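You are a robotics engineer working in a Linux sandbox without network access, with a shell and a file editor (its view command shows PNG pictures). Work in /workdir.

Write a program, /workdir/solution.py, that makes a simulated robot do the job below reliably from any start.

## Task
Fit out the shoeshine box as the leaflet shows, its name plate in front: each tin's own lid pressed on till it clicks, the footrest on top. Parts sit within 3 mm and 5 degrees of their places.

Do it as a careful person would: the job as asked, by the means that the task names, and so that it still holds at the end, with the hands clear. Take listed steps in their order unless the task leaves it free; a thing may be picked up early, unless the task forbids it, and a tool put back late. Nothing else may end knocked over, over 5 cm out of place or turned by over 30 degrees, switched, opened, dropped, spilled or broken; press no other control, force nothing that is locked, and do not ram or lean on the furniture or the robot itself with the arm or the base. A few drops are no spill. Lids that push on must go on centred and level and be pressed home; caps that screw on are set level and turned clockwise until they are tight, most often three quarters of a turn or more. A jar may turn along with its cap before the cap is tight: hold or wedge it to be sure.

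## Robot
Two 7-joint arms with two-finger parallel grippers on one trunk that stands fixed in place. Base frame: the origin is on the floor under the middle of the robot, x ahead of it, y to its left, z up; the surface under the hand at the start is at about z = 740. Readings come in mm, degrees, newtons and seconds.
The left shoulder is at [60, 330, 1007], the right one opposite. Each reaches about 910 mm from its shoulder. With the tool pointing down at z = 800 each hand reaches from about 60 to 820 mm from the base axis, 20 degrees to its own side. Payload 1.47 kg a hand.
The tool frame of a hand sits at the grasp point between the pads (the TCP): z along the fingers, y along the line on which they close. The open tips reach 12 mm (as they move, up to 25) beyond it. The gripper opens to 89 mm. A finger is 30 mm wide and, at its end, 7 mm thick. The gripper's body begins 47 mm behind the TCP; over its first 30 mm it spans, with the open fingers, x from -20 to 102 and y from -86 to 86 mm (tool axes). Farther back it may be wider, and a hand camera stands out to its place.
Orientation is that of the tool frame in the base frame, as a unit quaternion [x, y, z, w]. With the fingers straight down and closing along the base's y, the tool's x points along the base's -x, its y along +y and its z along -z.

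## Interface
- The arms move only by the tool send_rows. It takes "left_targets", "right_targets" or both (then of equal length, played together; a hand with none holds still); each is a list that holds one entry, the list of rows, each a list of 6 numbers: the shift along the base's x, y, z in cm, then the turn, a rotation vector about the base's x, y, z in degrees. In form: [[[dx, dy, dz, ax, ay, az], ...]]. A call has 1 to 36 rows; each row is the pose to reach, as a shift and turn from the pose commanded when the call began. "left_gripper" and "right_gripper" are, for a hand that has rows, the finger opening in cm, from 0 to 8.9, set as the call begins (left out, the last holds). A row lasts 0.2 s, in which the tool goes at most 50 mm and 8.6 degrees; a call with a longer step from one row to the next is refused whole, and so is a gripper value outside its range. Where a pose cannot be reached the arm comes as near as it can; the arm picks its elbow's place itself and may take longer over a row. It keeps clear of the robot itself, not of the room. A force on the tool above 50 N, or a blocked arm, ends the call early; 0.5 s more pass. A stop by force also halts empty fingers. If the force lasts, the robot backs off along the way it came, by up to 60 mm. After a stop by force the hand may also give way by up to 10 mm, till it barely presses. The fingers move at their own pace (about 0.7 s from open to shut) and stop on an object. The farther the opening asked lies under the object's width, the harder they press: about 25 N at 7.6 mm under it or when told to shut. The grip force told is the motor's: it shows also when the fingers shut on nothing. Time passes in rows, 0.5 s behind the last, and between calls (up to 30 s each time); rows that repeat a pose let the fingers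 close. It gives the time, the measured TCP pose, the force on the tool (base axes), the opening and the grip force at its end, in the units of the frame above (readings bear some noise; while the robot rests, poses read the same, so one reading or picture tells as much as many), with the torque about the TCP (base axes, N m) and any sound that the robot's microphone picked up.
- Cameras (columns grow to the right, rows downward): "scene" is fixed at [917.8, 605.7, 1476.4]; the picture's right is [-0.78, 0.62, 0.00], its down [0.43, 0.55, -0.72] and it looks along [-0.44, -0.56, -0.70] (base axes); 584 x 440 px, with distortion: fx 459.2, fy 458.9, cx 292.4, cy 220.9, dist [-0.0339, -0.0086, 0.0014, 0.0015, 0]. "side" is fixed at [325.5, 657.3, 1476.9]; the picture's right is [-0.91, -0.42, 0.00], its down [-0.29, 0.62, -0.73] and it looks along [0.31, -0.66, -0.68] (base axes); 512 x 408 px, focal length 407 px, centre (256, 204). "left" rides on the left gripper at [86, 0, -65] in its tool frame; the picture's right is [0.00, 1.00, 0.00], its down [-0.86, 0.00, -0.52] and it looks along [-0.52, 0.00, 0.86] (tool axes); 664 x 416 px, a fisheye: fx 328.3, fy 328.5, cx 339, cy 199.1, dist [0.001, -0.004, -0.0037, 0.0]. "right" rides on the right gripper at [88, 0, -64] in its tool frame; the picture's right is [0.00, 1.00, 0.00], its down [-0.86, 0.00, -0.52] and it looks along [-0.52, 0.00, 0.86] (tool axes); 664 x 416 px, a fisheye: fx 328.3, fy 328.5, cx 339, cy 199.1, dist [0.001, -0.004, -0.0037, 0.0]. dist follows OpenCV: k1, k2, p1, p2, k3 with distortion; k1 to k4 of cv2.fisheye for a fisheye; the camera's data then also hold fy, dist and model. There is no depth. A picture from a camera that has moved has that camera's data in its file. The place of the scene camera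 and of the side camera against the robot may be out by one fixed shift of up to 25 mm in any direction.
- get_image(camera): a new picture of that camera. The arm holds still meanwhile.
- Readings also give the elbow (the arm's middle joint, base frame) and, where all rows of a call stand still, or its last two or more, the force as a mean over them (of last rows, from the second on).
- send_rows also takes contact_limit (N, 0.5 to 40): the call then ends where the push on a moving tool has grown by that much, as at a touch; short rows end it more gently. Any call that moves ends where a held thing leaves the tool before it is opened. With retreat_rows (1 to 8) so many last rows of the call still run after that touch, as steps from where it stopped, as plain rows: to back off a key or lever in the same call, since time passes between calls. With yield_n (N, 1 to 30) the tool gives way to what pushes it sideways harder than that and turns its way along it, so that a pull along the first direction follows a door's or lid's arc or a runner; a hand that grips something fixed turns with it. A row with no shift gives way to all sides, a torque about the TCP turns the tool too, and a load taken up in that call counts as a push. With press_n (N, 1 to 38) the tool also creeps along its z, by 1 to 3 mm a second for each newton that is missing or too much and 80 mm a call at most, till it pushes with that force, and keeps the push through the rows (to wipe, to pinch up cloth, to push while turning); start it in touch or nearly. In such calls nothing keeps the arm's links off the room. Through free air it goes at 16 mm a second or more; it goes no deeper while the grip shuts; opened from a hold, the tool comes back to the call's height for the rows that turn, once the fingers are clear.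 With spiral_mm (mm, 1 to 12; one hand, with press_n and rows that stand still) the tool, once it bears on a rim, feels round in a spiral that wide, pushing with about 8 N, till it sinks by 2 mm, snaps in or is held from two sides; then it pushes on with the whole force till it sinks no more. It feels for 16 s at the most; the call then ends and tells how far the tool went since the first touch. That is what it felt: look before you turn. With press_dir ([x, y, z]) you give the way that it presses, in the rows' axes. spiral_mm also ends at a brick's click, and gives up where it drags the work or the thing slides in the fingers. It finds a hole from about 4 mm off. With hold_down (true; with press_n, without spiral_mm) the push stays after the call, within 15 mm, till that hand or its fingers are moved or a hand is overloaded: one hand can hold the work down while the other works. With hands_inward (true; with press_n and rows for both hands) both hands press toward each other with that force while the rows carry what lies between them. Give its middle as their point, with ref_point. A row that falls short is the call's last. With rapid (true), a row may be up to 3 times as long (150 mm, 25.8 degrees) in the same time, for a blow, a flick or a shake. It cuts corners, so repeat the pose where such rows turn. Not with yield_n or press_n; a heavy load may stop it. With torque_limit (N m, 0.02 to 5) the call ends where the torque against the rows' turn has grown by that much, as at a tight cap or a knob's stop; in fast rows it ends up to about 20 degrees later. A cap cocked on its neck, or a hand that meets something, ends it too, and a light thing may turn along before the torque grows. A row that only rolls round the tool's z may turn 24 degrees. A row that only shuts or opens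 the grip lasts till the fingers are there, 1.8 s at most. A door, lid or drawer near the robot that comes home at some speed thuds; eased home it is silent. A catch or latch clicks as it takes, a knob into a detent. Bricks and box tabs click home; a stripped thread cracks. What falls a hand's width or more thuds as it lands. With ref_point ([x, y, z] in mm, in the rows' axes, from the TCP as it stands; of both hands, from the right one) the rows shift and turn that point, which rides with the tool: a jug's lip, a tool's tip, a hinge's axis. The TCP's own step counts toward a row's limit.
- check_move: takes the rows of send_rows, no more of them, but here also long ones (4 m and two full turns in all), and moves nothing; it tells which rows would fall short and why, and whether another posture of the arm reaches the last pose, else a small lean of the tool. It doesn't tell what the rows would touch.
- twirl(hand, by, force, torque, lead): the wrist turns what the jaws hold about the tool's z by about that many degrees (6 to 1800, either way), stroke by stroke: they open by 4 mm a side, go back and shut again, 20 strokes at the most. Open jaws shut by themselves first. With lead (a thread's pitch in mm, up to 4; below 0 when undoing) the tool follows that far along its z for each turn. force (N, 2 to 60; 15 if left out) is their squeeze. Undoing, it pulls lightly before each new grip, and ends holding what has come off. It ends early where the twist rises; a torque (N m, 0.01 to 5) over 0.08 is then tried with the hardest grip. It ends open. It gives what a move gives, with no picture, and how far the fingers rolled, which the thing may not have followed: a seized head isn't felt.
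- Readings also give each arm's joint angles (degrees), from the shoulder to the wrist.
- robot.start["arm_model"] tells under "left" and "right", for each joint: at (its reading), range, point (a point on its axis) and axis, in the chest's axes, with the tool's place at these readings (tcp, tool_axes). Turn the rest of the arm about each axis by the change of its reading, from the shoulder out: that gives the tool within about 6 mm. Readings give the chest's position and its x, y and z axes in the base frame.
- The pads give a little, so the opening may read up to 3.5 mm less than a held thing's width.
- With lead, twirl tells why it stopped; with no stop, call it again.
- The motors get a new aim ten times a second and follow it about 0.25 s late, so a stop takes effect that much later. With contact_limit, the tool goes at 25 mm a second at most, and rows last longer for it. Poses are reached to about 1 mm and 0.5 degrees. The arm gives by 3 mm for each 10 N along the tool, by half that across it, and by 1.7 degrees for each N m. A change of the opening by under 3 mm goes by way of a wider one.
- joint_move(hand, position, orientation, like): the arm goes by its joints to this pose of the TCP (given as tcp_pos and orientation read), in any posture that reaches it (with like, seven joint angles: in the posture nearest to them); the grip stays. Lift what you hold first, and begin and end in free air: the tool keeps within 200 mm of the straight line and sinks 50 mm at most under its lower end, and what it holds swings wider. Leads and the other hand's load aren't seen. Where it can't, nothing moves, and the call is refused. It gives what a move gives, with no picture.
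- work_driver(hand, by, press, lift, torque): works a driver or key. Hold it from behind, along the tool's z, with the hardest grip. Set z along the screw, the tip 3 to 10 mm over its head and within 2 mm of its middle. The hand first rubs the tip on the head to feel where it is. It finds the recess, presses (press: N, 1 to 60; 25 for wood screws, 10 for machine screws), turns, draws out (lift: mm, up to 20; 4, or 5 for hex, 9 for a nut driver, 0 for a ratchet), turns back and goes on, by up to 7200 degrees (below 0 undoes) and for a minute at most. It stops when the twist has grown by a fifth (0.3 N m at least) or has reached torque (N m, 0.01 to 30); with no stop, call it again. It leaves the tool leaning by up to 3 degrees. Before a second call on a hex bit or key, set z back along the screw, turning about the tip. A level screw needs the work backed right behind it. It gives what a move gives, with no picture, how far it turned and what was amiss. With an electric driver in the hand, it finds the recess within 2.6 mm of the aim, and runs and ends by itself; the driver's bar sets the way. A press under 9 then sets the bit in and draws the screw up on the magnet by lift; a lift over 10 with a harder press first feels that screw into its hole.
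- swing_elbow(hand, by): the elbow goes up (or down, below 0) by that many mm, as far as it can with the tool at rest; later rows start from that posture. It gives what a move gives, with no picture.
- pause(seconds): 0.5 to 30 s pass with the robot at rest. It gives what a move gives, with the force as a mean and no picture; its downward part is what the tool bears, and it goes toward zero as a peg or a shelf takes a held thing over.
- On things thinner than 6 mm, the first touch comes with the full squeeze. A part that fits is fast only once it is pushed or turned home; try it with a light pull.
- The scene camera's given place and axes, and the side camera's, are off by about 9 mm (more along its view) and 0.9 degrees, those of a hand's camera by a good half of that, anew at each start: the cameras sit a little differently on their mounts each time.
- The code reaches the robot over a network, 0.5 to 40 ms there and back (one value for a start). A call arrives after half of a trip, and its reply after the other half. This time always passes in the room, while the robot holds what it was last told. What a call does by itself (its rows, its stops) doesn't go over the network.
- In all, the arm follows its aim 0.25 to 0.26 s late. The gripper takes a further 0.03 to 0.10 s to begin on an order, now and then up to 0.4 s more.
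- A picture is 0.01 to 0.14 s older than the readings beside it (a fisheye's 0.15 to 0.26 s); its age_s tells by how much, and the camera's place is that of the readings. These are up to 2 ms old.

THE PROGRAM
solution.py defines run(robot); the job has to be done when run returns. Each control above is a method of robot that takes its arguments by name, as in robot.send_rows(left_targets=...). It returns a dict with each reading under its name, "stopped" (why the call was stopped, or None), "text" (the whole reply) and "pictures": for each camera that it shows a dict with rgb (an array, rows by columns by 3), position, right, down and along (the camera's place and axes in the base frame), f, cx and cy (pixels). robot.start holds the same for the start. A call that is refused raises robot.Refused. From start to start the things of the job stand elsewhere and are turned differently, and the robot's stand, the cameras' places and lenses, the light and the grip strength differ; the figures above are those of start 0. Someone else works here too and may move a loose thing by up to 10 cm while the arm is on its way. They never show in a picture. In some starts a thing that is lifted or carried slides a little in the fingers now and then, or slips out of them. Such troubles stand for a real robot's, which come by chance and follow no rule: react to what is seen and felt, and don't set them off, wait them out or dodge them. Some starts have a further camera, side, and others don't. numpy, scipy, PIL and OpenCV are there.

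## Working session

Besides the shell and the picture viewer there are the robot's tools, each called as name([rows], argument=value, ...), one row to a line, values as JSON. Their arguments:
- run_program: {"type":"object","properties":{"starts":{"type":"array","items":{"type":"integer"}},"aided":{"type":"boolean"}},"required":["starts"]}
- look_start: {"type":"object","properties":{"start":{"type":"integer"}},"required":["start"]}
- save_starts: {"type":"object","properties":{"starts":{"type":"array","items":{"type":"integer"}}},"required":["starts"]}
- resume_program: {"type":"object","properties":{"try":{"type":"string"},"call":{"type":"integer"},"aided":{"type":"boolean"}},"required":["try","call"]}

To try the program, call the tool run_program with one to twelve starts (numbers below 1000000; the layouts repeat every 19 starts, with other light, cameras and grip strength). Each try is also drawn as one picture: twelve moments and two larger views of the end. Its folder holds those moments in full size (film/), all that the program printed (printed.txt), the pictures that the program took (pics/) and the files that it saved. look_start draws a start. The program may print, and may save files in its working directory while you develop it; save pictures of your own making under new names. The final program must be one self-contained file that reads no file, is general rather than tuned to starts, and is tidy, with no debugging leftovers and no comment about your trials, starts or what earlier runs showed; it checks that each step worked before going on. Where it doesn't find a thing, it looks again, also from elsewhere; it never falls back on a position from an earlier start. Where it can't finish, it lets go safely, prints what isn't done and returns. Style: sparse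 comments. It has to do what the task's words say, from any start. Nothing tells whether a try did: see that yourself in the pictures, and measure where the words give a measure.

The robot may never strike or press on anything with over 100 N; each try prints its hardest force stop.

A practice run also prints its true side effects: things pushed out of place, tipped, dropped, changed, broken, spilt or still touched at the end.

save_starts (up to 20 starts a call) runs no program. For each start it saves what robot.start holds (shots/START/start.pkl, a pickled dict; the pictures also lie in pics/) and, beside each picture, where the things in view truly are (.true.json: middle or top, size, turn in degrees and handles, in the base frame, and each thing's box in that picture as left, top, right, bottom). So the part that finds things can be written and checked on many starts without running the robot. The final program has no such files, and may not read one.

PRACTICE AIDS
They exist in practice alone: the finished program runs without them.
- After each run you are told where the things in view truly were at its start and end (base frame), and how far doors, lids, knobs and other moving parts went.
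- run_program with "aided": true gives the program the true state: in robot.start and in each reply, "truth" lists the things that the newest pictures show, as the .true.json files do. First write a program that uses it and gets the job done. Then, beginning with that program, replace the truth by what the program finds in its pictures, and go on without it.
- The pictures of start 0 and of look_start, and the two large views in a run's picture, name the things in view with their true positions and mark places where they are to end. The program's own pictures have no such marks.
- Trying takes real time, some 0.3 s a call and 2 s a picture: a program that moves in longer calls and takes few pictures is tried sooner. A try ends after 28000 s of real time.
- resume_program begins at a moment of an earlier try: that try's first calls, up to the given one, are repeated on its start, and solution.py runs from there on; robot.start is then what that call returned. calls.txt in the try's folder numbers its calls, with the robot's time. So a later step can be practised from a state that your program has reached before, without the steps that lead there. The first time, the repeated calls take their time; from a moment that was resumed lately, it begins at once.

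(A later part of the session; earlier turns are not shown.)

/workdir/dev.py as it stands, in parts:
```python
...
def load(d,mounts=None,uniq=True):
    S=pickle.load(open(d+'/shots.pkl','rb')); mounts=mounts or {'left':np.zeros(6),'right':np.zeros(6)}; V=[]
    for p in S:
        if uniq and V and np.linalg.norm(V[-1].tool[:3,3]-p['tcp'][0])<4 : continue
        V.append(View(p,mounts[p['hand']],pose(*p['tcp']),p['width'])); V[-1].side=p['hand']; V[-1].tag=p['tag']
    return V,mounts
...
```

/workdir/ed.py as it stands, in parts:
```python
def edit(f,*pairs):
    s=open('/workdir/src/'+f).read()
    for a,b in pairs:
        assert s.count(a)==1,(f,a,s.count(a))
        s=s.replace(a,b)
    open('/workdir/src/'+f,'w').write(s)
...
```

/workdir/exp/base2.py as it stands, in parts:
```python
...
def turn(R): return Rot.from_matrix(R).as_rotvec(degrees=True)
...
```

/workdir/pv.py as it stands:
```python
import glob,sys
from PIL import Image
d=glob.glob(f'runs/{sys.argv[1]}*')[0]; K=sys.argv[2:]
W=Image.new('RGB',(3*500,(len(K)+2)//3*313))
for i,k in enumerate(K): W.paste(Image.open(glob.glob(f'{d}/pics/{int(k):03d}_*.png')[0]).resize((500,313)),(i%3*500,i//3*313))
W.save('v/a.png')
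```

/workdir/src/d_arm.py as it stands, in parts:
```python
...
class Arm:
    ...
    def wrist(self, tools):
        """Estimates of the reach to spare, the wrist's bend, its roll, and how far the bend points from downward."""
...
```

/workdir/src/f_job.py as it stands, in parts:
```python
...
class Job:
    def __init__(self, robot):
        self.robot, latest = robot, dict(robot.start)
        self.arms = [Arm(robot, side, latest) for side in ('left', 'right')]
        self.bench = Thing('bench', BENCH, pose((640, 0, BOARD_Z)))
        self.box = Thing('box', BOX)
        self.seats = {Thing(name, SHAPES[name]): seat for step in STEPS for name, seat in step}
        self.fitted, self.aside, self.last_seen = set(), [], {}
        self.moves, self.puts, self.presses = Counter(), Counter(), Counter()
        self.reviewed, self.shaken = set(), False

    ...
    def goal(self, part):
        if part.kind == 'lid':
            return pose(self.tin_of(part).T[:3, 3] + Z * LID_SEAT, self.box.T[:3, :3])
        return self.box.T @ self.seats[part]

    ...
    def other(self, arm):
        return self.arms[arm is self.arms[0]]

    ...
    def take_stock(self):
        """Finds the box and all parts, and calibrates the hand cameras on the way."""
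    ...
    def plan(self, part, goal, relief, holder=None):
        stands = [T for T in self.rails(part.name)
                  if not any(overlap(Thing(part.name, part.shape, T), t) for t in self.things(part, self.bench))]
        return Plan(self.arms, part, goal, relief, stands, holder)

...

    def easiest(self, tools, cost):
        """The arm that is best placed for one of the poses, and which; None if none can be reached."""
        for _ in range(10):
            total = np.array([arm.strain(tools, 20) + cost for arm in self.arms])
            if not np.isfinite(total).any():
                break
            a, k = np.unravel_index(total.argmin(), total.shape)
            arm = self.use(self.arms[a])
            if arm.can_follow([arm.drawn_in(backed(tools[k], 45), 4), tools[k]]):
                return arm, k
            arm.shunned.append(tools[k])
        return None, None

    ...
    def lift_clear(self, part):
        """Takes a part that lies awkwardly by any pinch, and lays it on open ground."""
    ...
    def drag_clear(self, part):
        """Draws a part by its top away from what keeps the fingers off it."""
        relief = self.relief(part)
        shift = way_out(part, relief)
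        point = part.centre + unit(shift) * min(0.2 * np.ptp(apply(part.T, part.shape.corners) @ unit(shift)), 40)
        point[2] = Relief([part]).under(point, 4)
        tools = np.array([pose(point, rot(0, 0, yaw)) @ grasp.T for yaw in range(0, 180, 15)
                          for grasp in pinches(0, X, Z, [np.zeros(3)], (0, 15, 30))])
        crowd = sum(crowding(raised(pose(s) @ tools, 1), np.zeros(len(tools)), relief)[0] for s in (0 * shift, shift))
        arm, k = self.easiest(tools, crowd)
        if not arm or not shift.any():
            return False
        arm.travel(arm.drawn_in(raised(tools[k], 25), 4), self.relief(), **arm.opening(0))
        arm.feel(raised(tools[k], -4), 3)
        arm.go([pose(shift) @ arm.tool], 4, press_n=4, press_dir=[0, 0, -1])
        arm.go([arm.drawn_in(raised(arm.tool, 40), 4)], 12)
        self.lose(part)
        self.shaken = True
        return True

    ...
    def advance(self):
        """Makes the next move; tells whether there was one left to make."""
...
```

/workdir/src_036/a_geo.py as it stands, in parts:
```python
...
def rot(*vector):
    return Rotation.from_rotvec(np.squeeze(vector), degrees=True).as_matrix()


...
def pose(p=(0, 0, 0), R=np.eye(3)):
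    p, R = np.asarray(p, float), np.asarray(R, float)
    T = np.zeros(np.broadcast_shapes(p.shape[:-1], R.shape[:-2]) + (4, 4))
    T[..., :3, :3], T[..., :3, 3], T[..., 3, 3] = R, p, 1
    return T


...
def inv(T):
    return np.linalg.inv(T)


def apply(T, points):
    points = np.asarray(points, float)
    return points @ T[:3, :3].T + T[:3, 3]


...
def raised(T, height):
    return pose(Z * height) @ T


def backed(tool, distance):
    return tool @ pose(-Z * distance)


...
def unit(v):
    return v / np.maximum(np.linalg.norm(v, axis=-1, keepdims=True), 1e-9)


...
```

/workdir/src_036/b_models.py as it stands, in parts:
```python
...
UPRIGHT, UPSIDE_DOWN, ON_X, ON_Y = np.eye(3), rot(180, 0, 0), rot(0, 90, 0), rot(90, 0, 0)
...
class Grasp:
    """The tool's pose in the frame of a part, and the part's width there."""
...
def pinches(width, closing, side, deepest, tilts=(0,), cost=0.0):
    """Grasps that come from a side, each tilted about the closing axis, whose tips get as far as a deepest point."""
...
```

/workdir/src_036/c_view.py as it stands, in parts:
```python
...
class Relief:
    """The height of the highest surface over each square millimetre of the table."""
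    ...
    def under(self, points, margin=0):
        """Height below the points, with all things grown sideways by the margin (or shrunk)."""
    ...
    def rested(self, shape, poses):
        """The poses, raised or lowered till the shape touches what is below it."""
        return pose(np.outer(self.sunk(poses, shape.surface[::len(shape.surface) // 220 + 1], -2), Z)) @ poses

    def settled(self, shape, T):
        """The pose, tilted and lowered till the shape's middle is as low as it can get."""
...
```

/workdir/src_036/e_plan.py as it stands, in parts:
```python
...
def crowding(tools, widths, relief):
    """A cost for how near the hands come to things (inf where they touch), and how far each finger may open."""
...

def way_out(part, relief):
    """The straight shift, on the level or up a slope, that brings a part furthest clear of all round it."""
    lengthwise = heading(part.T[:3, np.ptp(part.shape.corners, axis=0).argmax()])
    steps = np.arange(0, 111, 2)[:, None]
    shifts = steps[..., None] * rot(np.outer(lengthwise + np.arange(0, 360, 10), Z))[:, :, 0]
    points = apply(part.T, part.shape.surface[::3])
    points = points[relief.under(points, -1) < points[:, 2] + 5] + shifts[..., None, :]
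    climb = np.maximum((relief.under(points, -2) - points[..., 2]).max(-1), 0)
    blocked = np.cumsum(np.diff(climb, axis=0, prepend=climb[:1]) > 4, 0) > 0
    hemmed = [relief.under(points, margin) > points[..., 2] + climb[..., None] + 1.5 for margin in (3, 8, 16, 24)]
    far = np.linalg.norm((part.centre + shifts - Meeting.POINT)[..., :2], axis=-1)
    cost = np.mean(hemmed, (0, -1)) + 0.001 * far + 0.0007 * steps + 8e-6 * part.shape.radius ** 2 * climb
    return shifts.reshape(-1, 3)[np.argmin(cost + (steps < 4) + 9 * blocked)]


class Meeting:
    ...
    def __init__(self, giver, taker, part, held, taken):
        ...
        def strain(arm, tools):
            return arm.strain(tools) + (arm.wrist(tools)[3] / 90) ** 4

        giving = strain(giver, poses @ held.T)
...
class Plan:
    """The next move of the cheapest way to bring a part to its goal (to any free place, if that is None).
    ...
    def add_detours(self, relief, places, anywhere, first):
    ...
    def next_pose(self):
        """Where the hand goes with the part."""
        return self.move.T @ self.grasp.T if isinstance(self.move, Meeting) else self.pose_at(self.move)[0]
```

run_program(starts=[139,123,121,122,125], aided=true)

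```text
start 139: the program ran to its end; ended at 782 s after 497 calls; force stops 0; side effects: none; picture: runs/039_start139/film.png
truly, at the start (base frame, mm): long divider middle [751.0, -67.0, 769.0], turned -90.0 degrees; short divider middle [731.0, 268.0, 769.0], turned -90.0 degrees; footrest post middle [444.0, 393.0, 754.0], turned 23.0 degrees; short divider middle [731.0, -402.0, 769.0], turned -90.0 degrees; footrest post middle [646.0, -503.0, 755.0], turned 10.0 degrees; footrest middle [471.0, -67.0, 757.0], turned -90.0 degrees; small black polish tin middle [501.0, 318.0, 759.0], turned -90.0 degrees; small tan polish tin middle [501.0, 236.0, 759.0], turned -90.0 degrees; small oxblood polish tin middle [501.0, 154.0, 759.0], turned -90.0 degrees; wax dauber middle [693.0, 146.0, 783.0], turned -169.0 degrees; shoe white bottle middle [597.0, 451.0, 757.0], turned -178.0 degrees; small buffing brush middle [476.0, -547.0, 766.0], turned -64.0 degrees; small black polish lid middle [501.0, -370.0, 754.0], turned -90.0 degrees; small tan polish lid middle [501.0, -288.0, 754.0], turned -90.0 degrees; small oxblood polish lid middle [501.0, -452.0, 754.0], turned -90.0 degrees; shoeshine box middle [616.0, -67.0, 774.0], turned -90.0 degrees
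truly, at the end (base frame, mm): long divider middle [615.0, -68.0, 777.0], turned -90.0 degrees; short divider middle [615.0, -23.0, 777.0], turned 0.0 degrees; footrest post middle [444.0, 394.0, 754.0], turned 23.0 degrees; short divider middle [615.0, -114.0, 777.0], turned 0.0 degrees; footrest post middle [646.0, -503.0, 755.0], turned 10.0 degrees; footrest middle [471.0, -67.0, 757.0], turned -90.0 degrees; small black polish tin middle [501.0, 318.0, 759.0], turned -90.0 degrees; small tan polish tin middle [501.0, 236.0, 759.0], turned -90.0 degrees; small oxblood polish tin middle [501.0, 154.0, 759.0], turned -90.0 degrees; wax dauber middle [693.0, 146.0, 783.0], turned -169.0 degrees; shoe white bottle middle [597.0, 451.0, 757.0], turned -178.0 degrees; small buffing brush middle [476.0, -547.0, 766.0], turned -64.0 degrees; small black polish lid middle [501.0, -370.0, 754.0], turned -90.0 degrees; small tan polish lid middle [501.0, -288.0, 754.0], turned -90.0 degrees; small oxblood polish lid middle [501.0, -452.0, 754.0], turned -90.0 degrees
the long divider does not go into its place
the short divider does not go into its place
the short divider slipped out of the fingers
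Not done: short divider

start 123: the program ran to its end; ended at 901 s after 427 calls; force stops 0; side effects: none; picture: runs/039_start123/film.png
truly, at the start (base frame, mm): long divider middle [801.0, 33.0, 769.0], turned -90.0 degrees; short divider middle [781.0, 368.0, 769.0], turned -90.0 degrees; footrest post middle [670.0, 485.0, 755.0], turned -16.0 degrees; short divider middle [781.0, -302.0, 769.0], turned -90.0 degrees; footrest post middle [625.0, -341.0, 755.0], turned 165.0 degrees; footrest middle [521.0, 33.0, 757.0], turned -90.0 degrees; small black polish tin middle [551.0, 418.0, 759.0], turned -90.0 degrees; small tan polish tin middle [551.0, 336.0, 759.0], turned -90.0 degrees; small oxblood polish tin middle [551.0, 254.0, 759.0], turned -90.0 degrees; wax dauber middle [452.0, 155.0, 774.0], turned -21.0 degrees; shoe white bottle middle [556.0, 527.0, 786.0], turned 125.0 degrees; small buffing brush middle [721.0, -279.0, 770.0], turned 60.0 degrees; small black polish lid middle [551.0, -270.0, 754.0], turned -90.0 degrees; small tan polish lid middle [551.0, -188.0, 754.0], turned -90.0 degrees; small oxblood polish lid middle [557.0, -436.0, 750.0], turned 61.0 degrees; shoeshine box middle [666.0, 33.0, 774.0], turned -90.0 degrees
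truly, at the end (base frame, mm): long divider middle [668.0, 34.0, 777.0], turned 90.0 degrees; short divider middle [781.0, 368.0, 769.0], turned -90.0 degrees; footrest post middle [670.0, 485.0, 755.0], turned -16.0 degrees; short divider middle [469.0, -2.0, 760.0], turned -47.0 degrees; footrest post middle [625.0, -341.0, 755.0], turned 165.0 degrees; footrest middle [521.0, 33.0, 757.0], turned -90.0 degrees; small black polish tin middle [551.0, 418.0, 759.0], turned -90.0 degrees; small tan polish tin middle [551.0, 336.0, 759.0], turned -90.0 degrees; small oxblood polish tin middle [551.0, 254.0, 759.0], turned -90.0 degrees; wax dauber middle [452.0, 155.0, 774.0], turned -21.0 degrees; shoe white bottle middle [556.0, 527.0, 786.0], turned 125.0 degrees; small buffing brush middle [721.0, -279.0, 770.0], turned 60.0 degrees; small black polish lid middle [551.0, -270.0, 754.0], turned -90.0 degrees; small tan polish lid middle [551.0, -188.0, 754.0], turned -90.0 degrees; small oxblood polish lid middle [557.0, -436.0, 750.0], turned 60.0 degrees; slat middle [338.0, -782.0, 756.0], turned -90.0 degrees
the long divider does not go into its place
the short divider does not go into its place
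the left arm was held up on its way
the left arm was held up on its way
the left arm was held up on its way
the left arm was held up on its way
the left arm was held up on its way
the left arm was held up on its way
the left arm was held up on its way
the left arm was held up on its way
the left arm was held up on its way
the left arm was held up on its way
the left arm was held up on its way
the left arm was held up on its way
the left arm was held up on its way
the left arm was held up on its way
the left arm was held up on its way
the left arm was held up on its way
the left arm was held up on its way
the left arm was held up on its way
the left arm was held up on its way
the left arm was held up on its way
the left arm was held up on its way
the left arm was held up on its way
Not done: short divider, short divider

start 121: the program ran to its end; ended at 228 s after 104 calls; force stops 0; side effects: none; picture: runs/039_start121/film.png
truly, at the start (base frame, mm): long divider middle [751.0, -67.0, 769.0], turned -90.0 degrees; short divider middle [731.0, 268.0, 769.0], turned -90.0 degrees; footrest post middle [418.0, 150.0, 753.0], turned 55.0 degrees; short divider middle [731.0, -402.0, 769.0], turned -90.0 degrees; footrest post middle [425.0, -319.0, 752.0], turned -159.0 degrees; footrest middle [471.0, -67.0, 757.0], turned -90.0 degrees; small black polish tin middle [507.0, 357.0, 759.0], turned -18.0 degrees; small tan polish tin middle [501.0, 236.0, 759.0], turned -90.0 degrees; small oxblood polish tin middle [517.0, 167.0, 759.0], turned 116.0 degrees; wax dauber middle [812.0, 259.0, 783.0], turned 72.0 degrees; shoe white bottle middle [310.0, 305.0, 786.0], turned -40.0 degrees; small buffing brush middle [340.0, -77.0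, 761.0], turned 159.0 degrees; small black polish lid middle [501.0, -370.0, 754.0], turned -90.0 degrees; small tan polish lid middle [501.0, -288.0, 754.0], turned -90.0 degrees; small oxblood polish lid middle [501.0, -452.0, 754.0], turned -90.0 degrees; shoeshine box middle [616.0, -67.0, 774.0], turned -90.0 degrees
truly, at the end (base frame, mm): long divider middle [729.0, -75.0, 760.0], turned -90.0 degrees; short divider middle [731.0, 268.0, 769.0], turned -90.0 degrees; footrest post middle [418.0, 150.0, 753.0], turned 55.0 degrees; short divider middle [731.0, -402.0, 769.0], turned -90.0 degrees; footrest post middle [425.0, -319.0, 752.0], turned -159.0 degrees; footrest middle [471.0, -67.0, 757.0], turned -90.0 degrees; small black polish tin middle [507.0, 357.0, 759.0], turned -18.0 degrees; small tan polish tin middle [501.0, 236.0, 759.0], turned -90.0 degrees; small oxblood polish tin middle [517.0, 167.0, 759.0], turned 116.0 degrees; wax dauber middle [812.0, 259.0, 783.0], turned 72.0 degrees; shoe white bottle middle [310.0, 305.0, 786.0], turned -40.0 degrees; small buffing brush middle [340.0, -77.0, 761.0], turned 159.0 degrees; small black polish lid middle [501.0, -370.0, 754.0], turned -90.0 degrees; small tan polish lid middle [501.0, -288.0, 754.0], turned -90.0 degrees; small oxblood polish lid middle [501.0, -452.0, 754.0], turned -90.0 degrees
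the long divider slipped out of the fingers
Stopped: there is no way to take hold of the long divider
Not done: long divider, short divider, short divider

start 122: the program ran to its end; ended at 735 s after 430 calls; force stops 0; side effects: none; picture: runs/039_start122/film.png
truly, at the start (base frame, mm): long divider middle [801.0, -17.0, 769.0], turned -90.0 degrees; short divider middle [781.0, 318.0, 769.0], turned -90.0 degrees; footrest post middle [437.0, 257.0, 751.0], turned 70.0 degrees; short divider middle [781.0, -352.0, 769.0], turned -90.0 degrees; footrest post middle [662.0, -222.0, 826.0], turned 80.0 degrees; footrest middle [521.0, -17.0, 757.0], turned -90.0 degrees; small black polish tin middle [435.0, 426.0, 750.0], turned -176.0 degrees; small tan polish tin middle [551.0, 286.0, 759.0], turned -90.0 degrees; small oxblood polish tin middle [551.0, 204.0, 759.0], turned -90.0 degrees; wax dauber middle [714.0, 340.0, 783.0], turned 163.0 degrees; shoe white bottle middle [686.0, 259.0, 795.0], turned 5.0 degrees; small buffing brush middle [350.0, -170.0, 761.0], turned 102.0 degrees; small black polish lid middle [551.0, -320.0, 754.0], turned -90.0 degrees; small tan polish lid middle [551.0, -238.0, 754.0], turned -90.0 degrees; small oxblood polish lid middle [537.0, -447.0, 754.0], turned 13.0 degrees; shoeshine box middle [666.0, -17.0, 774.0], turned -90.0 degrees
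truly, at the end (base frame, mm): long divider middle [668.0, -19.0, 777.0], turned -89.0 degrees; short divider middle [781.0, 318.0, 769.0], turned -90.0 degrees; footrest post middle [437.0, 257.0, 751.0], turned 70.0 degrees; short divider middle [480.0, -1.0, 762.0], turned -3.0 degrees; footrest post middle [662.0, -222.0, 826.0], turned 80.0 degrees; footrest middle [521.0, -17.0, 757.0], turned -90.0 degrees; small black polish tin middle [435.0, 426.0, 750.0], turned -176.0 degrees; small tan polish tin middle [551.0, 286.0, 759.0], turned -90.0 degrees; small oxblood polish tin middle [551.0, 204.0, 759.0], turned -90.0 degrees; wax dauber middle [714.0, 340.0, 783.0], turned 163.0 degrees; shoe white bottle middle [686.0, 259.0, 795.0], turned 5.0 degrees; small buffing brush middle [350.0, -170.0, 761.0], turned 102.0 degrees; small black polish lid middle [551.0, -320.0, 754.0], turned -90.0 degrees; small tan polish lid middle [551.0, -238.0, 754.0], turned -90.0 degrees; small oxblood polish lid middle [537.0, -447.0, 754.0], turned 13.0 degrees
the short divider does not go into its place
the short divider does not go into its place
Not done: short divider, short divider

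start 125: the program ran to its end; ended at 756 s after 431 calls; force stops 0; side effects: none; picture: runs/039_start125/film.png
truly, at the start (base frame, mm): long divider middle [801.0, -67.0, 769.0], turned -90.0 degrees; short divider middle [781.0, 268.0, 769.0], turned -90.0 degrees; footrest post middle [403.0, 76.0, 746.0], turned 134.0 degrees; short divider middle [781.0, -402.0, 769.0], turned -90.0 degrees; footrest post middle [463.0, -472.0, 752.0], turned -145.0 degrees; footrest middle [521.0, -67.0, 757.0], turned -90.0 degrees; small black polish tin middle [558.0, 403.0, 755.0], turned -85.0 degrees; small tan polish tin middle [570.0, 247.0, 759.0], turned 23.0 degrees; small oxblood polish tin middle [551.0, 154.0, 759.0], turned -90.0 degrees; wax dauber middle [707.0, 218.0, 783.0], turned -150.0 degrees; shoe white bottle middle [423.0, 363.0, 757.0], turned -90.0 degrees; small buffing brush middle [636.0, -386.0, 770.0], turned -65.0 degrees; small black polish lid middle [551.0, -370.0, 754.0], turned -90.0 degrees; small tan polish lid middle [551.0, -288.0, 754.0], turned -90.0 degrees; small oxblood polish lid middle [541.0, -465.0, 754.0], turned 47.0 degrees; shoeshine box middle [666.0, -67.0, 774.0], turned -90.0 degrees
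truly, at the end (base frame, mm): long divider middle [660.0, -67.0, 777.0], turned 90.0 degrees; short divider middle [781.0, 268.0, 769.0], turned -90.0 degrees; footrest post middle [403.0, 76.0, 746.0], turned 134.0 degrees; short divider middle [460.0, -17.0, 759.0], turned 135.0 degrees; footrest post middle [463.0, -472.0, 752.0], turned -145.0 degrees; footrest middle [521.0, -67.0, 757.0], turned -90.0 degrees; small black polish tin middle [558.0, 403.0, 755.0], turned -85.0 degrees; small tan polish tin middle [570.0, 247.0, 759.0], turned 23.0 degrees; small oxblood polish tin middle [551.0, 154.0, 759.0], turned -90.0 degrees; wax dauber middle [707.0, 218.0, 783.0], turned -150.0 degrees; shoe white bottle middle [423.0, 363.0, 757.0], turned -90.0 degrees; small buffing brush middle [636.0, -386.0, 770.0], turned -65.0 degrees; small black polish lid middle [551.0, -370.0, 754.0], turned -90.0 degrees; small tan polish lid middle [551.0, -288.0, 754.0], turned -90.0 degrees; small oxblood polish lid middle [541.0, -465.0, 754.0], turned 47.0 degrees
the long divider does not go into its place
the short divider does not go into its place
the left arm was held up on its way
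the left arm was held up on its way
the left arm was held up on its way
the left arm was held up on its way
the left arm was held up on its way
Not done: short divider, short divider
```

```bash
cd /workdir; for d in runs/039_*; do echo $d; grep -E "TRIAL|TROUBLE|PRESS| seat|box 3" $d/log.txt | cut -c1-150; done; echo old; grep -h inserted runs/035_*/log.txt runs/029_*/log.txt | awk '{for(i=1;i<=NF;i++) if($i=="calls") c=$(i+1); if($NF<200) printf "%s ",c}'
```

```text
runs/039_start121
 TROUBLE the long divider slipped out of the fingers call 72 pic 25
runs/039_start122
TRIAL long divider lever 162 [-0.  0.] True 34 32 P-0 P-0
TRIAL long divider lever 162 [0.9 1.1] True 40 40 41 40 41 41 40 41 41 39 40 41 36 39 41 41 40 35 39 41 35 38 41 40 40 42 41 41 32 P-0 P-0
TRIAL long divider lever 162 [-0.3  0.6] True 32 t34 t33 t25 P-1 P-1
TRIAL long divider lever 162 [0.5 1. ] True 40 41 32 P-1 P-1
  box 3 views 0.66 moved [ 0.5 -2.2] err [ 0.7 -0.1 -0. ] tilt 0.0/0 yaw 0.0
 seat long divider True support 0.72 0.74 off [0.9 0.1] err [-0.   0.4 -0. ] tilt 0.0/0 yaw -0.1
TRIAL short divider lever 113 [ 0. -0.] False 38 35 34 37 41 41 41 42 41 42 41 41 41 41 42 41 42 42 40 41 41 41 42 40 42 41 42 34 37 40 41 40
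 TROUBLE the short divider does not go into its place call 257 pic 34
 TROUBLE the short divider does not go into its place call 374 pic 44
runs/039_start123
TRIAL long divider lever 163 [ 0. -0.] False 34 36 37 40 40 35 32 36 36 39 36 37 40 41 41 41 36 37 39 40 41 42 41 41 37 41 42 34 36 39 41 40
 TROUBLE the long divider does not go into its place call 143 pic 26
  box 3 views 0.74 moved [-0.3  0.3] err [-0.5  1.2 -0. ] tilt 0.0/0 yaw 0.1
 seat long divider True support 0.82 0.82 off [0.7 0. ] err [-0.1  0.7 -0. ] tilt 0.0/0 yaw 0.1
TRIAL short divider lever 112 [-0.  0.] True 32 P-0 P-0
TRIAL short divider lever 112 [ 0.3 -0.5] False 34 36 41 41 41 41 41 40 40 41 42 42 42 34 37 41 41 36 39 42 40 42 42 42 37 42 41 42 42 41 42 41
 TROUBLE the short divider does not go into its place call 309 pic 44
 TROUBLE the left arm was held up on its way call 315 pic 44
 TROUBLE the left arm was held up on its way call 320 pic 44
 TROUBLE the left arm was held up on its way call 325 pic 44
 TROUBLE the left arm was held up on its way call 330 pic 44
 TROUBLE the left arm was held up on its way call 335 pic 44
 TROUBLE the left arm was held up on its way call 340 pic 44
 TROUBLE the left arm was held up on its way call 345 pic 44
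 TROUBLE the left arm was held up on its way call 350 pic 44
 TROUBLE the left arm was held up on its way call 355 pic 44
 TROUBLE the left arm was held up on its way call 360 pic 44
 TROUBLE the left arm was held up on its way call 365 pic 44
 TROUBLE the left arm was held up on its way call 370 pic 44
 TROUBLE the left arm was held up on its way call 375 pic 44
 TROUBLE the left arm was held up on its way call 380 pic 44
 TROUBLE the left arm was held up on its way call 385 pic 44
 TROUBLE the left arm was held up on its way call 390 pic 44
 TROUBLE the left arm was held up on its way call 395 pic 44
 TROUBLE the left arm was held up on its way call 400 pic 44
 TROUBLE the left arm was held up on its way call 405 pic 44
 TROUBLE the left arm was held up on its way call 410 pic 44
 TROUBLE the left arm was held up on its way call 415 pic 44
 TROUBLE the left arm was held up on its way call 420 pic 44
runs/039_start125
TRIAL long divider lever 162 [-0. -0.] True 32 P-0 P-0
TRIAL long divider lever 162 [-0.2 -0.7] True 41 34 35 38 32 t35 t27 P-1 P-1
TRIAL long divider lever 162 [ 0.2 -0.8] True 39 40 32 36 30 P-0 P-0
TRIAL long divider lever 162 [ 1.1 -2.1] False 41 41 41 42 41 41 42 40 42 40 40 39 42 40 40 40 38 41 40 40 42 39 41 39 39 42 39 38 40 39 38 35
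 TROUBLE the long divider does not go into its place call 176 pic 26
  box 3 views 0.65 moved [-1.8  0.2] err [ 0.3 -0.6 -0. ] tilt 0.0/0 yaw -0.2
 seat long divider True support 0.69 0.69 off [0.9 0. ] err [-0.5 -0.1 -0. ] tilt 0.0/0 yaw -0.2
TRIAL short divider lever 112 [ 0. -0.] True 36 35 31 P-0 P-0
TRIAL short divider lever 112 [0.3 2.1] True 42 41 41 42 41 41 41 41 41 36 37 42 35 40 40 41 42 40 40 40 32 P-1 P-1
TRIAL short divider lever 112 [0.8 0.6] False 41 35 35 37 40 35 38 41 41 41 41 40 41 36 40 41 41 42 40 40 39 41 41 40 37 38 40 42 40 42 42 40
 TROUBLE the short divider does not go into its place call 398 pic 44
 TROUBLE the left arm was held up on its way call 404 pic 44
 TROUBLE the left arm was held up on its way call 409 pic 44
 TROUBLE the left arm was held up on its way call 414 pic 44
 TROUBLE the left arm was held up on its way call 419 pic 44
 TROUBLE the left arm was held up on its way call 424 pic 44
runs/039_start139
TRIAL long divider lever 187 [ 0. -0.] True 41 41 34 31 P3 P3
TRIAL long divider lever 187 [0.5 1.9] True 44 45 44 32 P3 P3
TRIAL long divider lever 187 [-0.   2.1] False 44 45 43 35 38 39 38 41 45 44 38 41 44 44 45 45 43 43 44 44 45 43 44 45 44 44 43 43 43 44 41 45
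 TROUBLE the long divider does not go into its place call 164 pic 26
  box 3 views 0.71 moved [-0.5 -2.4] err [ 0.6 -0.1 -0. ] tilt 0.0/0 yaw -0.1
 seat long divider True support 0.79 0.79 off [0.6 0.2] err [ 0.2  0.6 -0. ] tilt 0.0/0 yaw 0.1
TRIAL short divider lever 129 [0. 0.] True 33 P-0 P-0
TRIAL short divider lever 129 [-0.2 -1.7] False 37 41 42 41 41 37 37 37 40 40 41 41 42 35 38 41 42 41 42 41 42 39 42 41 41 42 35 38 42 42 41 42
 TROUBLE the short divider does not go into its place call 312 pic 40
 TROUBLE the short divider slipped out of the fingers call 318 pic 41
  box 3 views 0.69 moved [-1.3 -0.5] err [ 0.3 -0.6 -0. ] tilt 0.0/0 yaw -0.4
 seat short divider True support 0.78 0.82 off [0.4 0.2] err [-0.1  0.1 -0. ] tilt 0.0/0 yaw -0.2
TRIAL short divider lever 113 [-0.  0.] True 38 41 41 32 P0 P0
TRIAL short divider lever 113 [0.1 0.2] True 41 42 38 42 35 38 42 41 42 40 42 31 P0 P0
TRIAL short divider lever 113 [0.3 1.9] True 42 42 42 42 32 P0 P0
TRIAL short divider lever 113 [-0.2  1.9] True 42 42 41 42 42 33 35 38 40 41 38 41 41 32 P0 P0
old
9 3 3 3 3 3 3 3 3 3 3 3 3 3 3 3 3 3 3 3 3 15 3 5 3 3 3 3 3 3 3 21 3 
```

```bash
cd /workdir && cp src_036/d_arm.py src/d_arm.py && cp final_036.py solution.py; tail -22 runs/039_start121/log.txt | cut -c1-220; grep -n -A16 "call 309" runs/039_start123/log.txt | cut -c1-330;  grep -n -A10 "call 398" runs/039_start125/log.txt | cut -c1-330; ls runs/039_start121/pics | grep png | tail -7 | tr '\n' ' '; python3 pv.py 039_start121 $(ls runs/039_start121/pics | grep png | sort -n | tail -3 | cut -d_ -f1)
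```

```text
 TROUBLE the long divider slipped out of the fingers call 72 pic 25
 LOST long divider last fit 0.79 pic 25 call 72
  found long divider 1.49 [731. -93. 759.] err [  1.4 -15.7  -0.8] tilt 111.7/117
== long divider pic 29 call 78 t 283
 confirm True belief 1.76 support 0.54 err [-1.7  0.1 -0.9] tilt 108.5/117
 NO PLAN
  easiest None of 0
  LIFTCLEAR long divider False
  DRAG by [8. 0. 0.]
  easiest ('right', 'cost 0.0', 'tilt 15', array([737.4, -76.3, 793.4])) of 88
 LOST long divider last fit 0.54 pic 31 call 89
  DRAG long divider True
  found long divider 1.91 [728. -75. 759.] err [-0.8 -0.5 -0.8] tilt 111.7/115
== long divider pic 35 call 95 t 317
 confirm True belief 1.92 support 0.67 err [-0.9 -0.4 -0.8] tilt 111.7/115
 NO PLAN
  easiest None of 0
  LIFTCLEAR long divider False
  DRAG by [7.5 2.7 0. ]
  easiest None of 0
  DRAG long divider False
end t 335 cpu 66 calls 104 pics 38
55: TROUBLE the short divider does not go into its place call 309 pic 44
56-   ! 313 left [ 526.1   92.5 1008.7] J [  3.  71.  24.  21.  35. 137.  -3.] ['left hand out of reach, approached as far as the arm can: row 17 (row 17: the arm is stretched; short by 8.0 mm and 0.0 degrees)']
57- TROUBLE the left arm was held up on its way call 315 pic 44
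58-   ! 318 left [ 526.2   93.2 1009.9] J [  3.  71.  24.  21.  35. 137.  -3.] ['left hand out of reach, approached as far as the arm can: row 17 (row 17: the arm is stretched; short by 7.0 mm and 0.0 degrees)']
59- TROUBLE the left arm was held up on its way call 320 pic 44
60-   ! 323 left [ 526.5   91.3 1010.3] J [  4.  71.  24.  21.  35. 137.  -3.] ['left hand out of reach, approached as far as the arm can: row 17 (row 17: the arm is stretched; short by 7.0 mm and 0.0 degrees)']
61- TROUBLE the left arm was held up on its way call 325 pic 44
62-   ! 328 left [ 526.    92.3 1009.3] J [  4.  70.  23.  22.  36. 137.  -3.] ['left hand out of reach, approached as far as the arm can: row 17 (row 17: the arm is stretched; short by 8.0 mm and 0.0 degrees)']
63- TROUBLE the left arm was held up on its way call 330 pic 44
64-   ! 333 left [ 524.1   93.6 1010.5] J [  2.  67.  23.  28.  35. 135.  -5.] ['left hand out of reach, approached as far as the arm can: row 17 (row 17: the arm is stretched; short by 10.0 mm and 0.0 degrees)']
65- TROUBLE the left arm was held up on its way call 335 pic 44
66-   ! 338 left [ 525.8   92.2 1010. ] J [  3.  68.  23.  26.  35. 136.  -5.] ['left hand out of reach, approached as far as the arm can: row 17 (row 17: the arm is stretched; short by 7.0 mm and 0.0 degrees)']
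67- TROUBLE the left arm was held up on its way call 340 pic 44
68-   ! 343 left [ 526.7   92.  1010. ] J [  3.  68.  21.  26.  37. 136.  -5.] ['left hand out of reach, approached as far as the arm can: row 17 (row 17: the arm is stretched; short by 7.0 mm and 0.0 degrees)']
69- TROUBLE the left arm was held up on its way call 345 pic 44
70-   ! 348 left [ 525.1   92.5 1009.1] J [  3.  68.  22.  27.  36. 136.  -6.] ['left hand out of reach, approached as far as the arm can: row 17 (row 17: the arm is stretched; short by 9.0 mm and 0.0 degrees)']
71- TROUBLE the left arm was held up on its way call 350 pic 44
63: TROUBLE the short divider does not go into its place call 398 pic 44
64-   ! 402 left [525.8  75.9 999.9] J [  5.  71.  23.  22.  36. 135.  -3.] ['left hand out of reach, approached as far as the arm can: row 18 (row 18: the arm is stretched; short by 16.0 mm and 0.0 degrees)']
65- TROUBLE the left arm was held up on its way call 404 pic 44
66-   ! 407 left [525.5  76.4 999.7] J [  5.  72.  24.  20.  36. 136.  -3.] ['left hand out of reach, approached as far as the arm can: row 18 (row 18: the arm is stretched; short by 15.0 mm and 0.0 degrees)']
67- TROUBLE the left arm was held up on its way call 409 pic 44
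68-   ! 412 left [ 525.8   76.3 1000.6] J [  4.  72.  26.  21.  34. 136.  -2.] ['left hand out of reach, approached as far as the arm can: row 18 (row 18: the arm is stretched; short by 13.0 mm and 0.0 degrees)']
69- TROUBLE the left arm was held up on its way call 414 pic 44
70-   ! 417 left [ 526.2   76.7 1000.3] J [  4.  70.  25.  25.  34. 134.  -4.] ['left hand out of reach, approached as far as the arm can: row 18 (row 18: the arm is stretched; short by 13.0 mm and 0.0 degrees)']
71- TROUBLE the left arm was held up on its way call 419 pic 44
72-   ! 422 left [ 524.4   78.3 1003.3] J [  4.  70.  25.  23.  34. 135.  -3.] ['left hand out of reach, approached as far as the arm can: row 18 (row 18: the arm is stretched; short by 17.0 mm and 0.0 degrees)']
73- TROUBLE the left arm was held up on its way call 424 pic 44
105_right.png 114_right.png 116_right.png 118_right.png 121_right.png 123_right.png 125_right.png 
```

View /workdir/v/a.png

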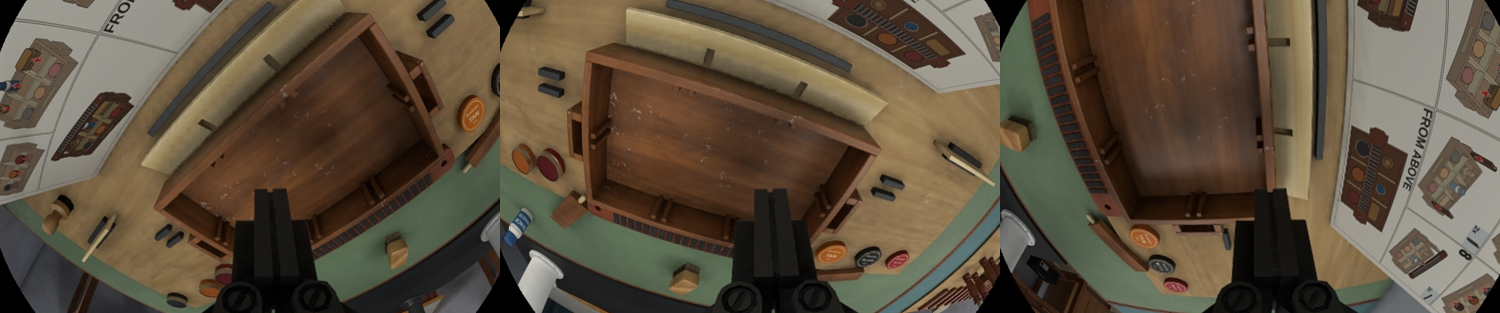

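```bash
cd /workdir && cat > e1.py <<'E'
from ed import *
edit('e_plan.py',
("def way_out(part, relief):", "def way_out(part, relief, least):"),
("np.argmin(cost + (steps < 4) + 9 * blocked)", "np.argmin(cost + (steps < 4) + 0.5 * (steps < least) + 9 * blocked)"),
("""            return arm.strain(tools) + (arm.wrist(tools)[3] / 90) ** 4
""",
"""            return arm.strain(tools) + (arm.wrist(tools)[3] / 90) ** 4 + 30 * (arm.wrist(backed(tools, 90))[0] < 8)
"""))
edit('f_job.py',
("self.moves, self.puts, self.presses = Counter(), Counter(), Counter()", "self.moves, self.puts, self.presses, self.drags = Counter(), Counter(), Counter(), Counter()"),
('''        """Draws a part by its top away from what keeps the fingers off it."""
        relief = self.relief(part)
        shift = way_out(part, relief)
        point = part.centre + unit(shift) * min(0.2 * np.ptp(apply(part.T, part.shape.corners) @ unit(shift)), 40)
        point[2] = Relief([part]).under(point, 4)
        tools = np.array([pose(point, rot(0, 0, yaw)) @ grasp.T for yaw in range(0, 180, 15)
                          for grasp in pinches(0, X, Z, [np.zeros(3)], (0, 15, 30))])
        crowd = sum(crowding(raised(pose(s) @ tools, 1), np.zeros(len(tools)), relief)[0] for s in (0 * shift, shift))
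        arm, k = self.easiest(tools, crowd)
        if not arm or not shift.any():
            return False
''',
'''        """Draws a part by its top away from what keeps the fingers off it, further each time."""
        relief, size = self.relief(part), np.ptp(part.shape.corners, axis=0)
        for least in np.roll((4, 100, 50), -self.drags[part]):
            shift = way_out(part, relief, least)
            point = apply(part.T, part.shape.centre + unit(shift) @ part.T[:3, :3] * np.minimum(0.2 * size, 40))
            point[2] = Relief([part]).under(point, 4)
            tools = np.array([pose(point, rot(0, 0, yaw)) @ grasp.T for yaw in range(0, 180, 15)
                              for grasp in pinches(0, X, Z, [np.zeros(3)], (0, 15, 30))])
            crowd = sum(crowding(pose(s + Z) @ tools, np.zeros(len(tools)), relief)[0] for s in (0, shift))
            arm, k = self.easiest(tools, crowd, shift)
            if arm and shift.any():
                break
        else:
            return False
        self.drags[part] += 1
'''),
('''    def easiest(self, tools, cost):
        """The arm that is best placed for one of the poses, and which; None if none can be reached."""
        for _ in range(10):
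            total = np.array([arm.strain(tools, 20) + cost for arm in self.arms])
''',
'''    def easiest(self, tools, cost, shift=(0, 0, 0)):
        """The arm that is best placed for one of the poses and a shift from it, and which; None if there is none."""
        for _ in range(10):
            total = np.array([arm.strain(np.array([tools, pose(shift) @ tools]), 20).max(0) for arm in self.arms]) + cost
'''))
E
python3 e1.py; sed -n 1,25p t32.py; grep -n "def unit" -A3 src/a_geo.py; cat > t40.py <<'E'
from dev import *
import types
S=pickle.load(open('shots/0/start.pkl','rb'))
class Stop(Exception): pass
class Bot:
    start=S; Refused=KeyError
    def check_move(s,**k): return {'text':''}
def mk(run,k,dx=0,dy=0):
    M=pickle.load(open(f'runs/{run}/meta.pkl','rb')); m=M[k]
    job=Job(Bot()); job.use=lambda a:a
    for t,(n,T) in zip((job.bench,job.box,*job.seats),m['things']): t.T=None if T is None else pose((dx,dy,0))@T
    return job,m
if __name__=='__main__':
  for dx,dy in ((0,0),(50,0),(50,100),(50,-100),(0,100)):
    for n in (0,1,2):
        job,m=mk('039_start121',-1,dx,dy); part=list(job.seats)[0]; job.drags[part]=n
        old=job.easiest
        def easiest(tools,cost,shift=(0,0,0)):
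            a,k=old(tools,cost,shift); job.shift=shift; print('  ',dx,dy,n,shift,a and (a.side,cost[k],tools[k][:3,3],tools[k][:3,2],tools[k][:3,1]),np.isfinite(cost).sum()); return a,k
        job.easiest=easiest
        for a in job.arms: a.travel=lambda *a,**k: (_ for _ in ()).throw(Stop())
        try: print(job.drag_clear(part))
        except Stop:
            if n==1:
                part.T=job.relief(part).settled(part.shape,pose(job.shift)@part.T); t=time.time()
                p=job.plan(part,job.goal(part),job.relief(part)); print('     then plan',p.cost,p.arm.side,p.grasp.T[:3,3],type(p.move).__name__,round(time.time()-t))
                if p.cost==np.inf:
                    try: print('     lift',job.lift_clear(part))
                    except Stop: pass
E
OMP_NUM_THREADS=1 timeout 200 python3 t40.py
```

```text
exec(open('/workdir/t26.py').read().split("if __name__")[0])
def probe(job,p):
    rel=job.relief(p); t=time.time(); st=Stances(job.arms,p,p.T,GRASPS[p.name],rel)
    tools, widths, cost = map(np.concatenate, zip(*(rough_pinches(p, seed) for seed in range(20))))
    crowd,gaps=crowding(tools,widths,rel); tot=np.array([a_.strain(tools,20)+cost+crowd for a_ in job.arms]); j=tot.min(0).argmin()
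    t=time.time(); sh=way_out(p,rel)
    print(p.name,p.centre.round(),'table %.1f'%st.cost.min(),'rough %.1f'%tot.min(),np.isfinite(tot).any(0).sum(),'out',sh,'t %.1f'%(time.time()-t)); return sh
if __name__=='__main__':
    V=loadrun('024_start77'); S=scene(V[38].meta); i=[t.name for t in S].index('long divider'); job=job_of(S,i); p=S[i]
    p.T=pose(probe(job,p))@p.T; probe(job,p)
    V=loadrun('024_start78'); views=[V[k] for k in (189,190,191)]; S=scene(views[-1].meta); c=S[1].centre
    p=Thing('tan lid',SHAPES['tan lid']); identify([p],views,S,lambda q:np.linalg.norm((q-c)[:,:2],axis=1)<170,lambda n:[]); S.append(p)
    job=job_of(S,len(S)-1); probe(job,p); probe(job,job.tin_of(p)); plan=job.plan(p,job.goal(p),job.relief(p)); print(plan.cost,plan.grasp.T,plan.move)
82:def unit(v):
83-    return v / np.maximum(np.linalg.norm(v, axis=-1, keepdims=True), 1e-9)
84-
85-
   0 0 0 [ 7.88 -1.37  0.  ] ('right', np.float64(0.0), array([736.22, -81.81, 794.01]), array([ 0.22,  0.13, -0.97]), array([ 0.5 , -0.87,  0.  ])) 90
   0 0 1 [ -0.19 104.     0.  ] ('left', np.float64(0.0), array([729.33, -35.49, 791.26]), array([ 0.26, -0.  , -0.97]), array([-0., -1.,  0.])) 73
     then plan inf left [ 0.    2.37 52.78] Stances 0
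   0 0 1 (0, 0, 0) ('left', np.float64(4.845888605656084), array([727.03, 102.06, 775.4 ]), array([ 0.05,  0.03, -1.  ]), array([-1.  , -0.  , -0.05])) 26
   0 0 2 [ 9.62 55.17  0.  ] ('right', np.float64(0.0), array([730.52, -35.78, 791.66]), array([ 0.25,  0.07, -0.97]), array([ 0.26, -0.97,  0.  ])) 75
   50 0 0 [ 7.88 -1.37  0.  ] ('right', np.float64(0.0), array([785.59, -81.68, 795.2 ]), array([ 0.25,  0.43, -0.87]), array([ 0.87, -0.5 ,  0.  ])) 90
   50 0 1 [ -0.19 104.     0.  ] ('left', np.float64(4.0), array([778.54, -36.24, 792.45]), array([ 0.25, -0.43, -0.87]), array([-0.87, -0.5 ,  0.  ])) 73
     then plan inf left [ 0.    2.37 52.78] Stances 0
   50 0 1 (0, 0, 0) ('left', np.float64(5.915952825377247), array([770.75, 113.62, 781.06]), array([ 0.31,  0.  , -0.95]), array([-0.95, -0.  , -0.31])) 26
   50 0 2 [  9.12 -51.19   0.  ] ('right', np.float64(0.0), array([ 780.67, -114.57,  791.6 ]), array([ 0.25,  0.07, -0.97]), array([ 0.26, -0.97,  0.  ])) 78
   50 100 0 [ 7.88 -1.37  0.  ] ('left', np.float64(0.0), array([785.77,  16.97, 795.2 ]), array([ 0.35, -0.35, -0.87]), array([-0.71, -0.71,  0.  ])) 90
   50 100 1 [   0.19 -102.      0.  ] ('right', np.float64(2.0), array([778.69, -14.75, 792.4 ]), array([ 0.25,  0.43, -0.87]), array([ 0.87, -0.5 ,  0.  ])) 77
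     then plan inf left [ 0.    2.37 52.78] Stances 0
   50 100 1 (0, 0, 0) ('right', np.float64(5.159769914111802), array([ 775.33, -147.28,  779.22]), array([ 0.16, -0.01, -0.99]), array([-0.99, -0.  , -0.16])) 25
   50 100 2 [  9.12 -51.19   0.  ] ('right', np.float64(0.5), array([779.92, -14.14, 792.79]), array([ 0.25,  0.43, -0.87]), array([ 0.87, -0.5 ,  0.  ])) 78
   50 -100 0 [7.65 6.44 0.  ] ('right', np.float64(0.0), array([ 784.74, -149.45,  793.63]), array([ 0.25,  0.07, -0.97]), array([ 0.26, -0.97,  0.  ])) 90
   50 -100 1 [ -0.19 104.     0.  ] ('right', np.float64(0.5), array([ 779.29, -135.18,  791.26]), array([ 0.25,  0.07, -0.97]), array([ 0.26, -0.97,  0.  ])) 73
     then plan inf left [ 0.    2.37 52.78] Stances 0
   50 -100 1 (0, 0, 0) ('left', np.float64(5.915952825377247), array([770.75,  13.62, 781.06]), array([ 0.31,  0.  , -0.95]), array([-0.95, -0.  , -0.31])) 26
   50 -100 2 [ 9.62 55.17  0.  ] ('right', np.float64(0.0), array([ 780.52, -135.78,  791.66]), array([ 0.25,  0.07, -0.97]), array([ 0.26, -0.97,  0.  ])) 75
   0 100 0 [ 7.88 -1.37  0.  ] ('left', np.float64(0.0), array([735.77,  16.52, 794.01]), array([ 0.13, -0.22, -0.97]), array([-0.87, -0.5 ,  0.  ])) 90
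   0 100 1 [   0.19 -102.      0.  ] ('right', np.float64(0.0), array([729.48, -15.49, 791.2 ]), array([ 0.26, -0.  , -0.97]), array([-0., -1.,  0.])) 77
     then plan inf left [ 0.    2.37 52.78] Stances 0
   0 100 1 (0, 0, 0) ('right', np.float64(5.159769914111802), array([ 725.33, -147.28,  779.22]), array([ 0.16, -0.01, -0.99]), array([-0.99, -0.  , -0.16])) 25
   0 100 2 [  9.12 -51.19   0.  ] ('right', np.float64(0.0), array([730.67, -14.57, 791.6 ]), array([ 0.25,  0.07, -0.97]), array([ 0.26, -0.97,  0.  ])) 78
```

```bash
cd /workdir && cat > t41.py <<'E'
from t40 import *
NEW=Meeting
G=Plan.add_detours.__globals__
ns=dict(G); exec(open('src_036/e_plan.py').read(),ns); OLD=ns['Meeting']
def show(tag,job,part,goal,holder):
    for nm,M in (('old',OLD),('new',NEW)):
        G['Meeting']=M; t=time.time()
        p=job.plan(part,goal,job.relief(part),holder); s=f'{tag} {nm} {p.cost:.1f} {p.arm.side} {type(p.move).__name__}'
        if isinstance(p.move,M):
            tk=job.other(p.arm); tool=p.move.T@p.move.turn@p.move.grasp.T
            s+=f' giver {np.round(p.arm.wrist(p.next_pose()))} {p.arm.wrist(backed(p.next_pose(),90))[0]:.0f} taker {np.round(tk.wrist(tool))} {tk.wrist(backed(tool,90))[0]:.0f} {backed(tool,90)[:3,3].round()}'
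        print(s,flush=True)
job,m=mk('039_start123',44); part=list(job.seats)[1]; arm=job.arms[1]; print(m['side'],m['held'])
arm.held=part; arm.grasp=Grasp(inv(part.T)@m['tool'],6)
show('123',job,part,None,arm)
for name,R,y in (('long divider',ON_X,250),('short divider',ON_X,-250),('short divider',UPSIDE_DOWN,-250),('tan lid',UPSIDE_DOWN,-250),('footrest',UPSIDE_DOWN,0),('tan tin',UPSIDE_DOWN,250)):
    job,m=mk('039_start123',24); part=[t for t in job.seats if t.name==name][0]
    part.T=job.relief(part).rested(part.shape,pose((390,y,800),R)[None])[0]
    show(name,job,part,job.goal(part) if part.kind!='lid' else job.box.T@job.seats[part],None)
E
OMP_NUM_THREADS=1 timeout 150 python3 t41.py; cat > exp/long.py <<'E'


# ======== experiment: the long divider alone
def do(self):
    self.take_stock()
    self.seats = {t: s for t, s in self.seats.items() if t.T is not None or t.name == 'long divider'}
    self.reviewed = {'post', 'end'}; self.review = lambda: setattr(self, 'shaken', False)
    while STATE['calls'] < 260 and not self.fitted and self.advance(): pass
Job.do = do
E
```

```text
right short divider
123 old 7.9 right Meeting giver [ 256.   39. -124.   39.] 243 taker [ 54. 116.  27.  44.] -19 [ 545.   88. 1009.]
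123 new 7.9 right Meeting giver [ 249.   39. -138.   38.] 236 taker [127.  98.  34.  48.] 65 [ 516.  102. 1012.]
long divider old 8.2 left Meeting giver [263.  50.  10.  62.] 253 taker [258.  65. -20.  53.] 221 [ 441.  -94. 1044.]
long divider new 8.2 left Meeting giver [263.  50.  10.  62.] 253 taker [258.  65. -20.  53.] 221 [ 441.  -94. 1044.]
short divider old 8.3 right Meeting giver [219.  52. -10.  60.] 211 taker [195.  67.  19.  52.] 163 [ 511.   81. 1031.]
short divider new 8.3 right Meeting giver [219.  52. -10.  60.] 211 taker [195.  67.  19.  52.] 163 [ 511.   81. 1031.]
short divider old 10.2 right Meeting giver [252.  86. -22.  95.] 255 taker [297.  85.  22.  96.] 299 [480. 119. 950.]
short divider new 10.2 right Meeting giver [252.  86. -22.  95.] 255 taker [297.  85.  22.  96.] 299 [480. 119. 950.]
tan lid old 9.5 right Meeting giver [295.  85.  38.  97.] 300 taker [295.  85.  52.  97.] 300 [480. 109. 950.]
tan lid new 9.5 right Meeting giver [295.  85.  38.  97.] 300 taker [295.  85.  52.  97.] 300 [480. 109. 950.]
footrest old 11.3 right Meeting giver [315.  84. -97.  97.] 320 taker [273.  85. -83.  97.] 278 [505. 108. 975.]
footrest new 11.3 right Meeting giver [315.  84. -97.  97.] 320 taker [273.  85. -83.  97.] 278 [505. 108. 975.]
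tan tin old 9.8 left Meeting giver [295.  84. -38.  97.] 300 taker [295.  85. -52.  97.] 300 [ 480. -109.  950.]
tan tin new 9.8 left Meeting giver [295.  84. -38.  97.] 300 taker [295.  85. -52.  97.] 300 [ 480. -109.  950.]
```

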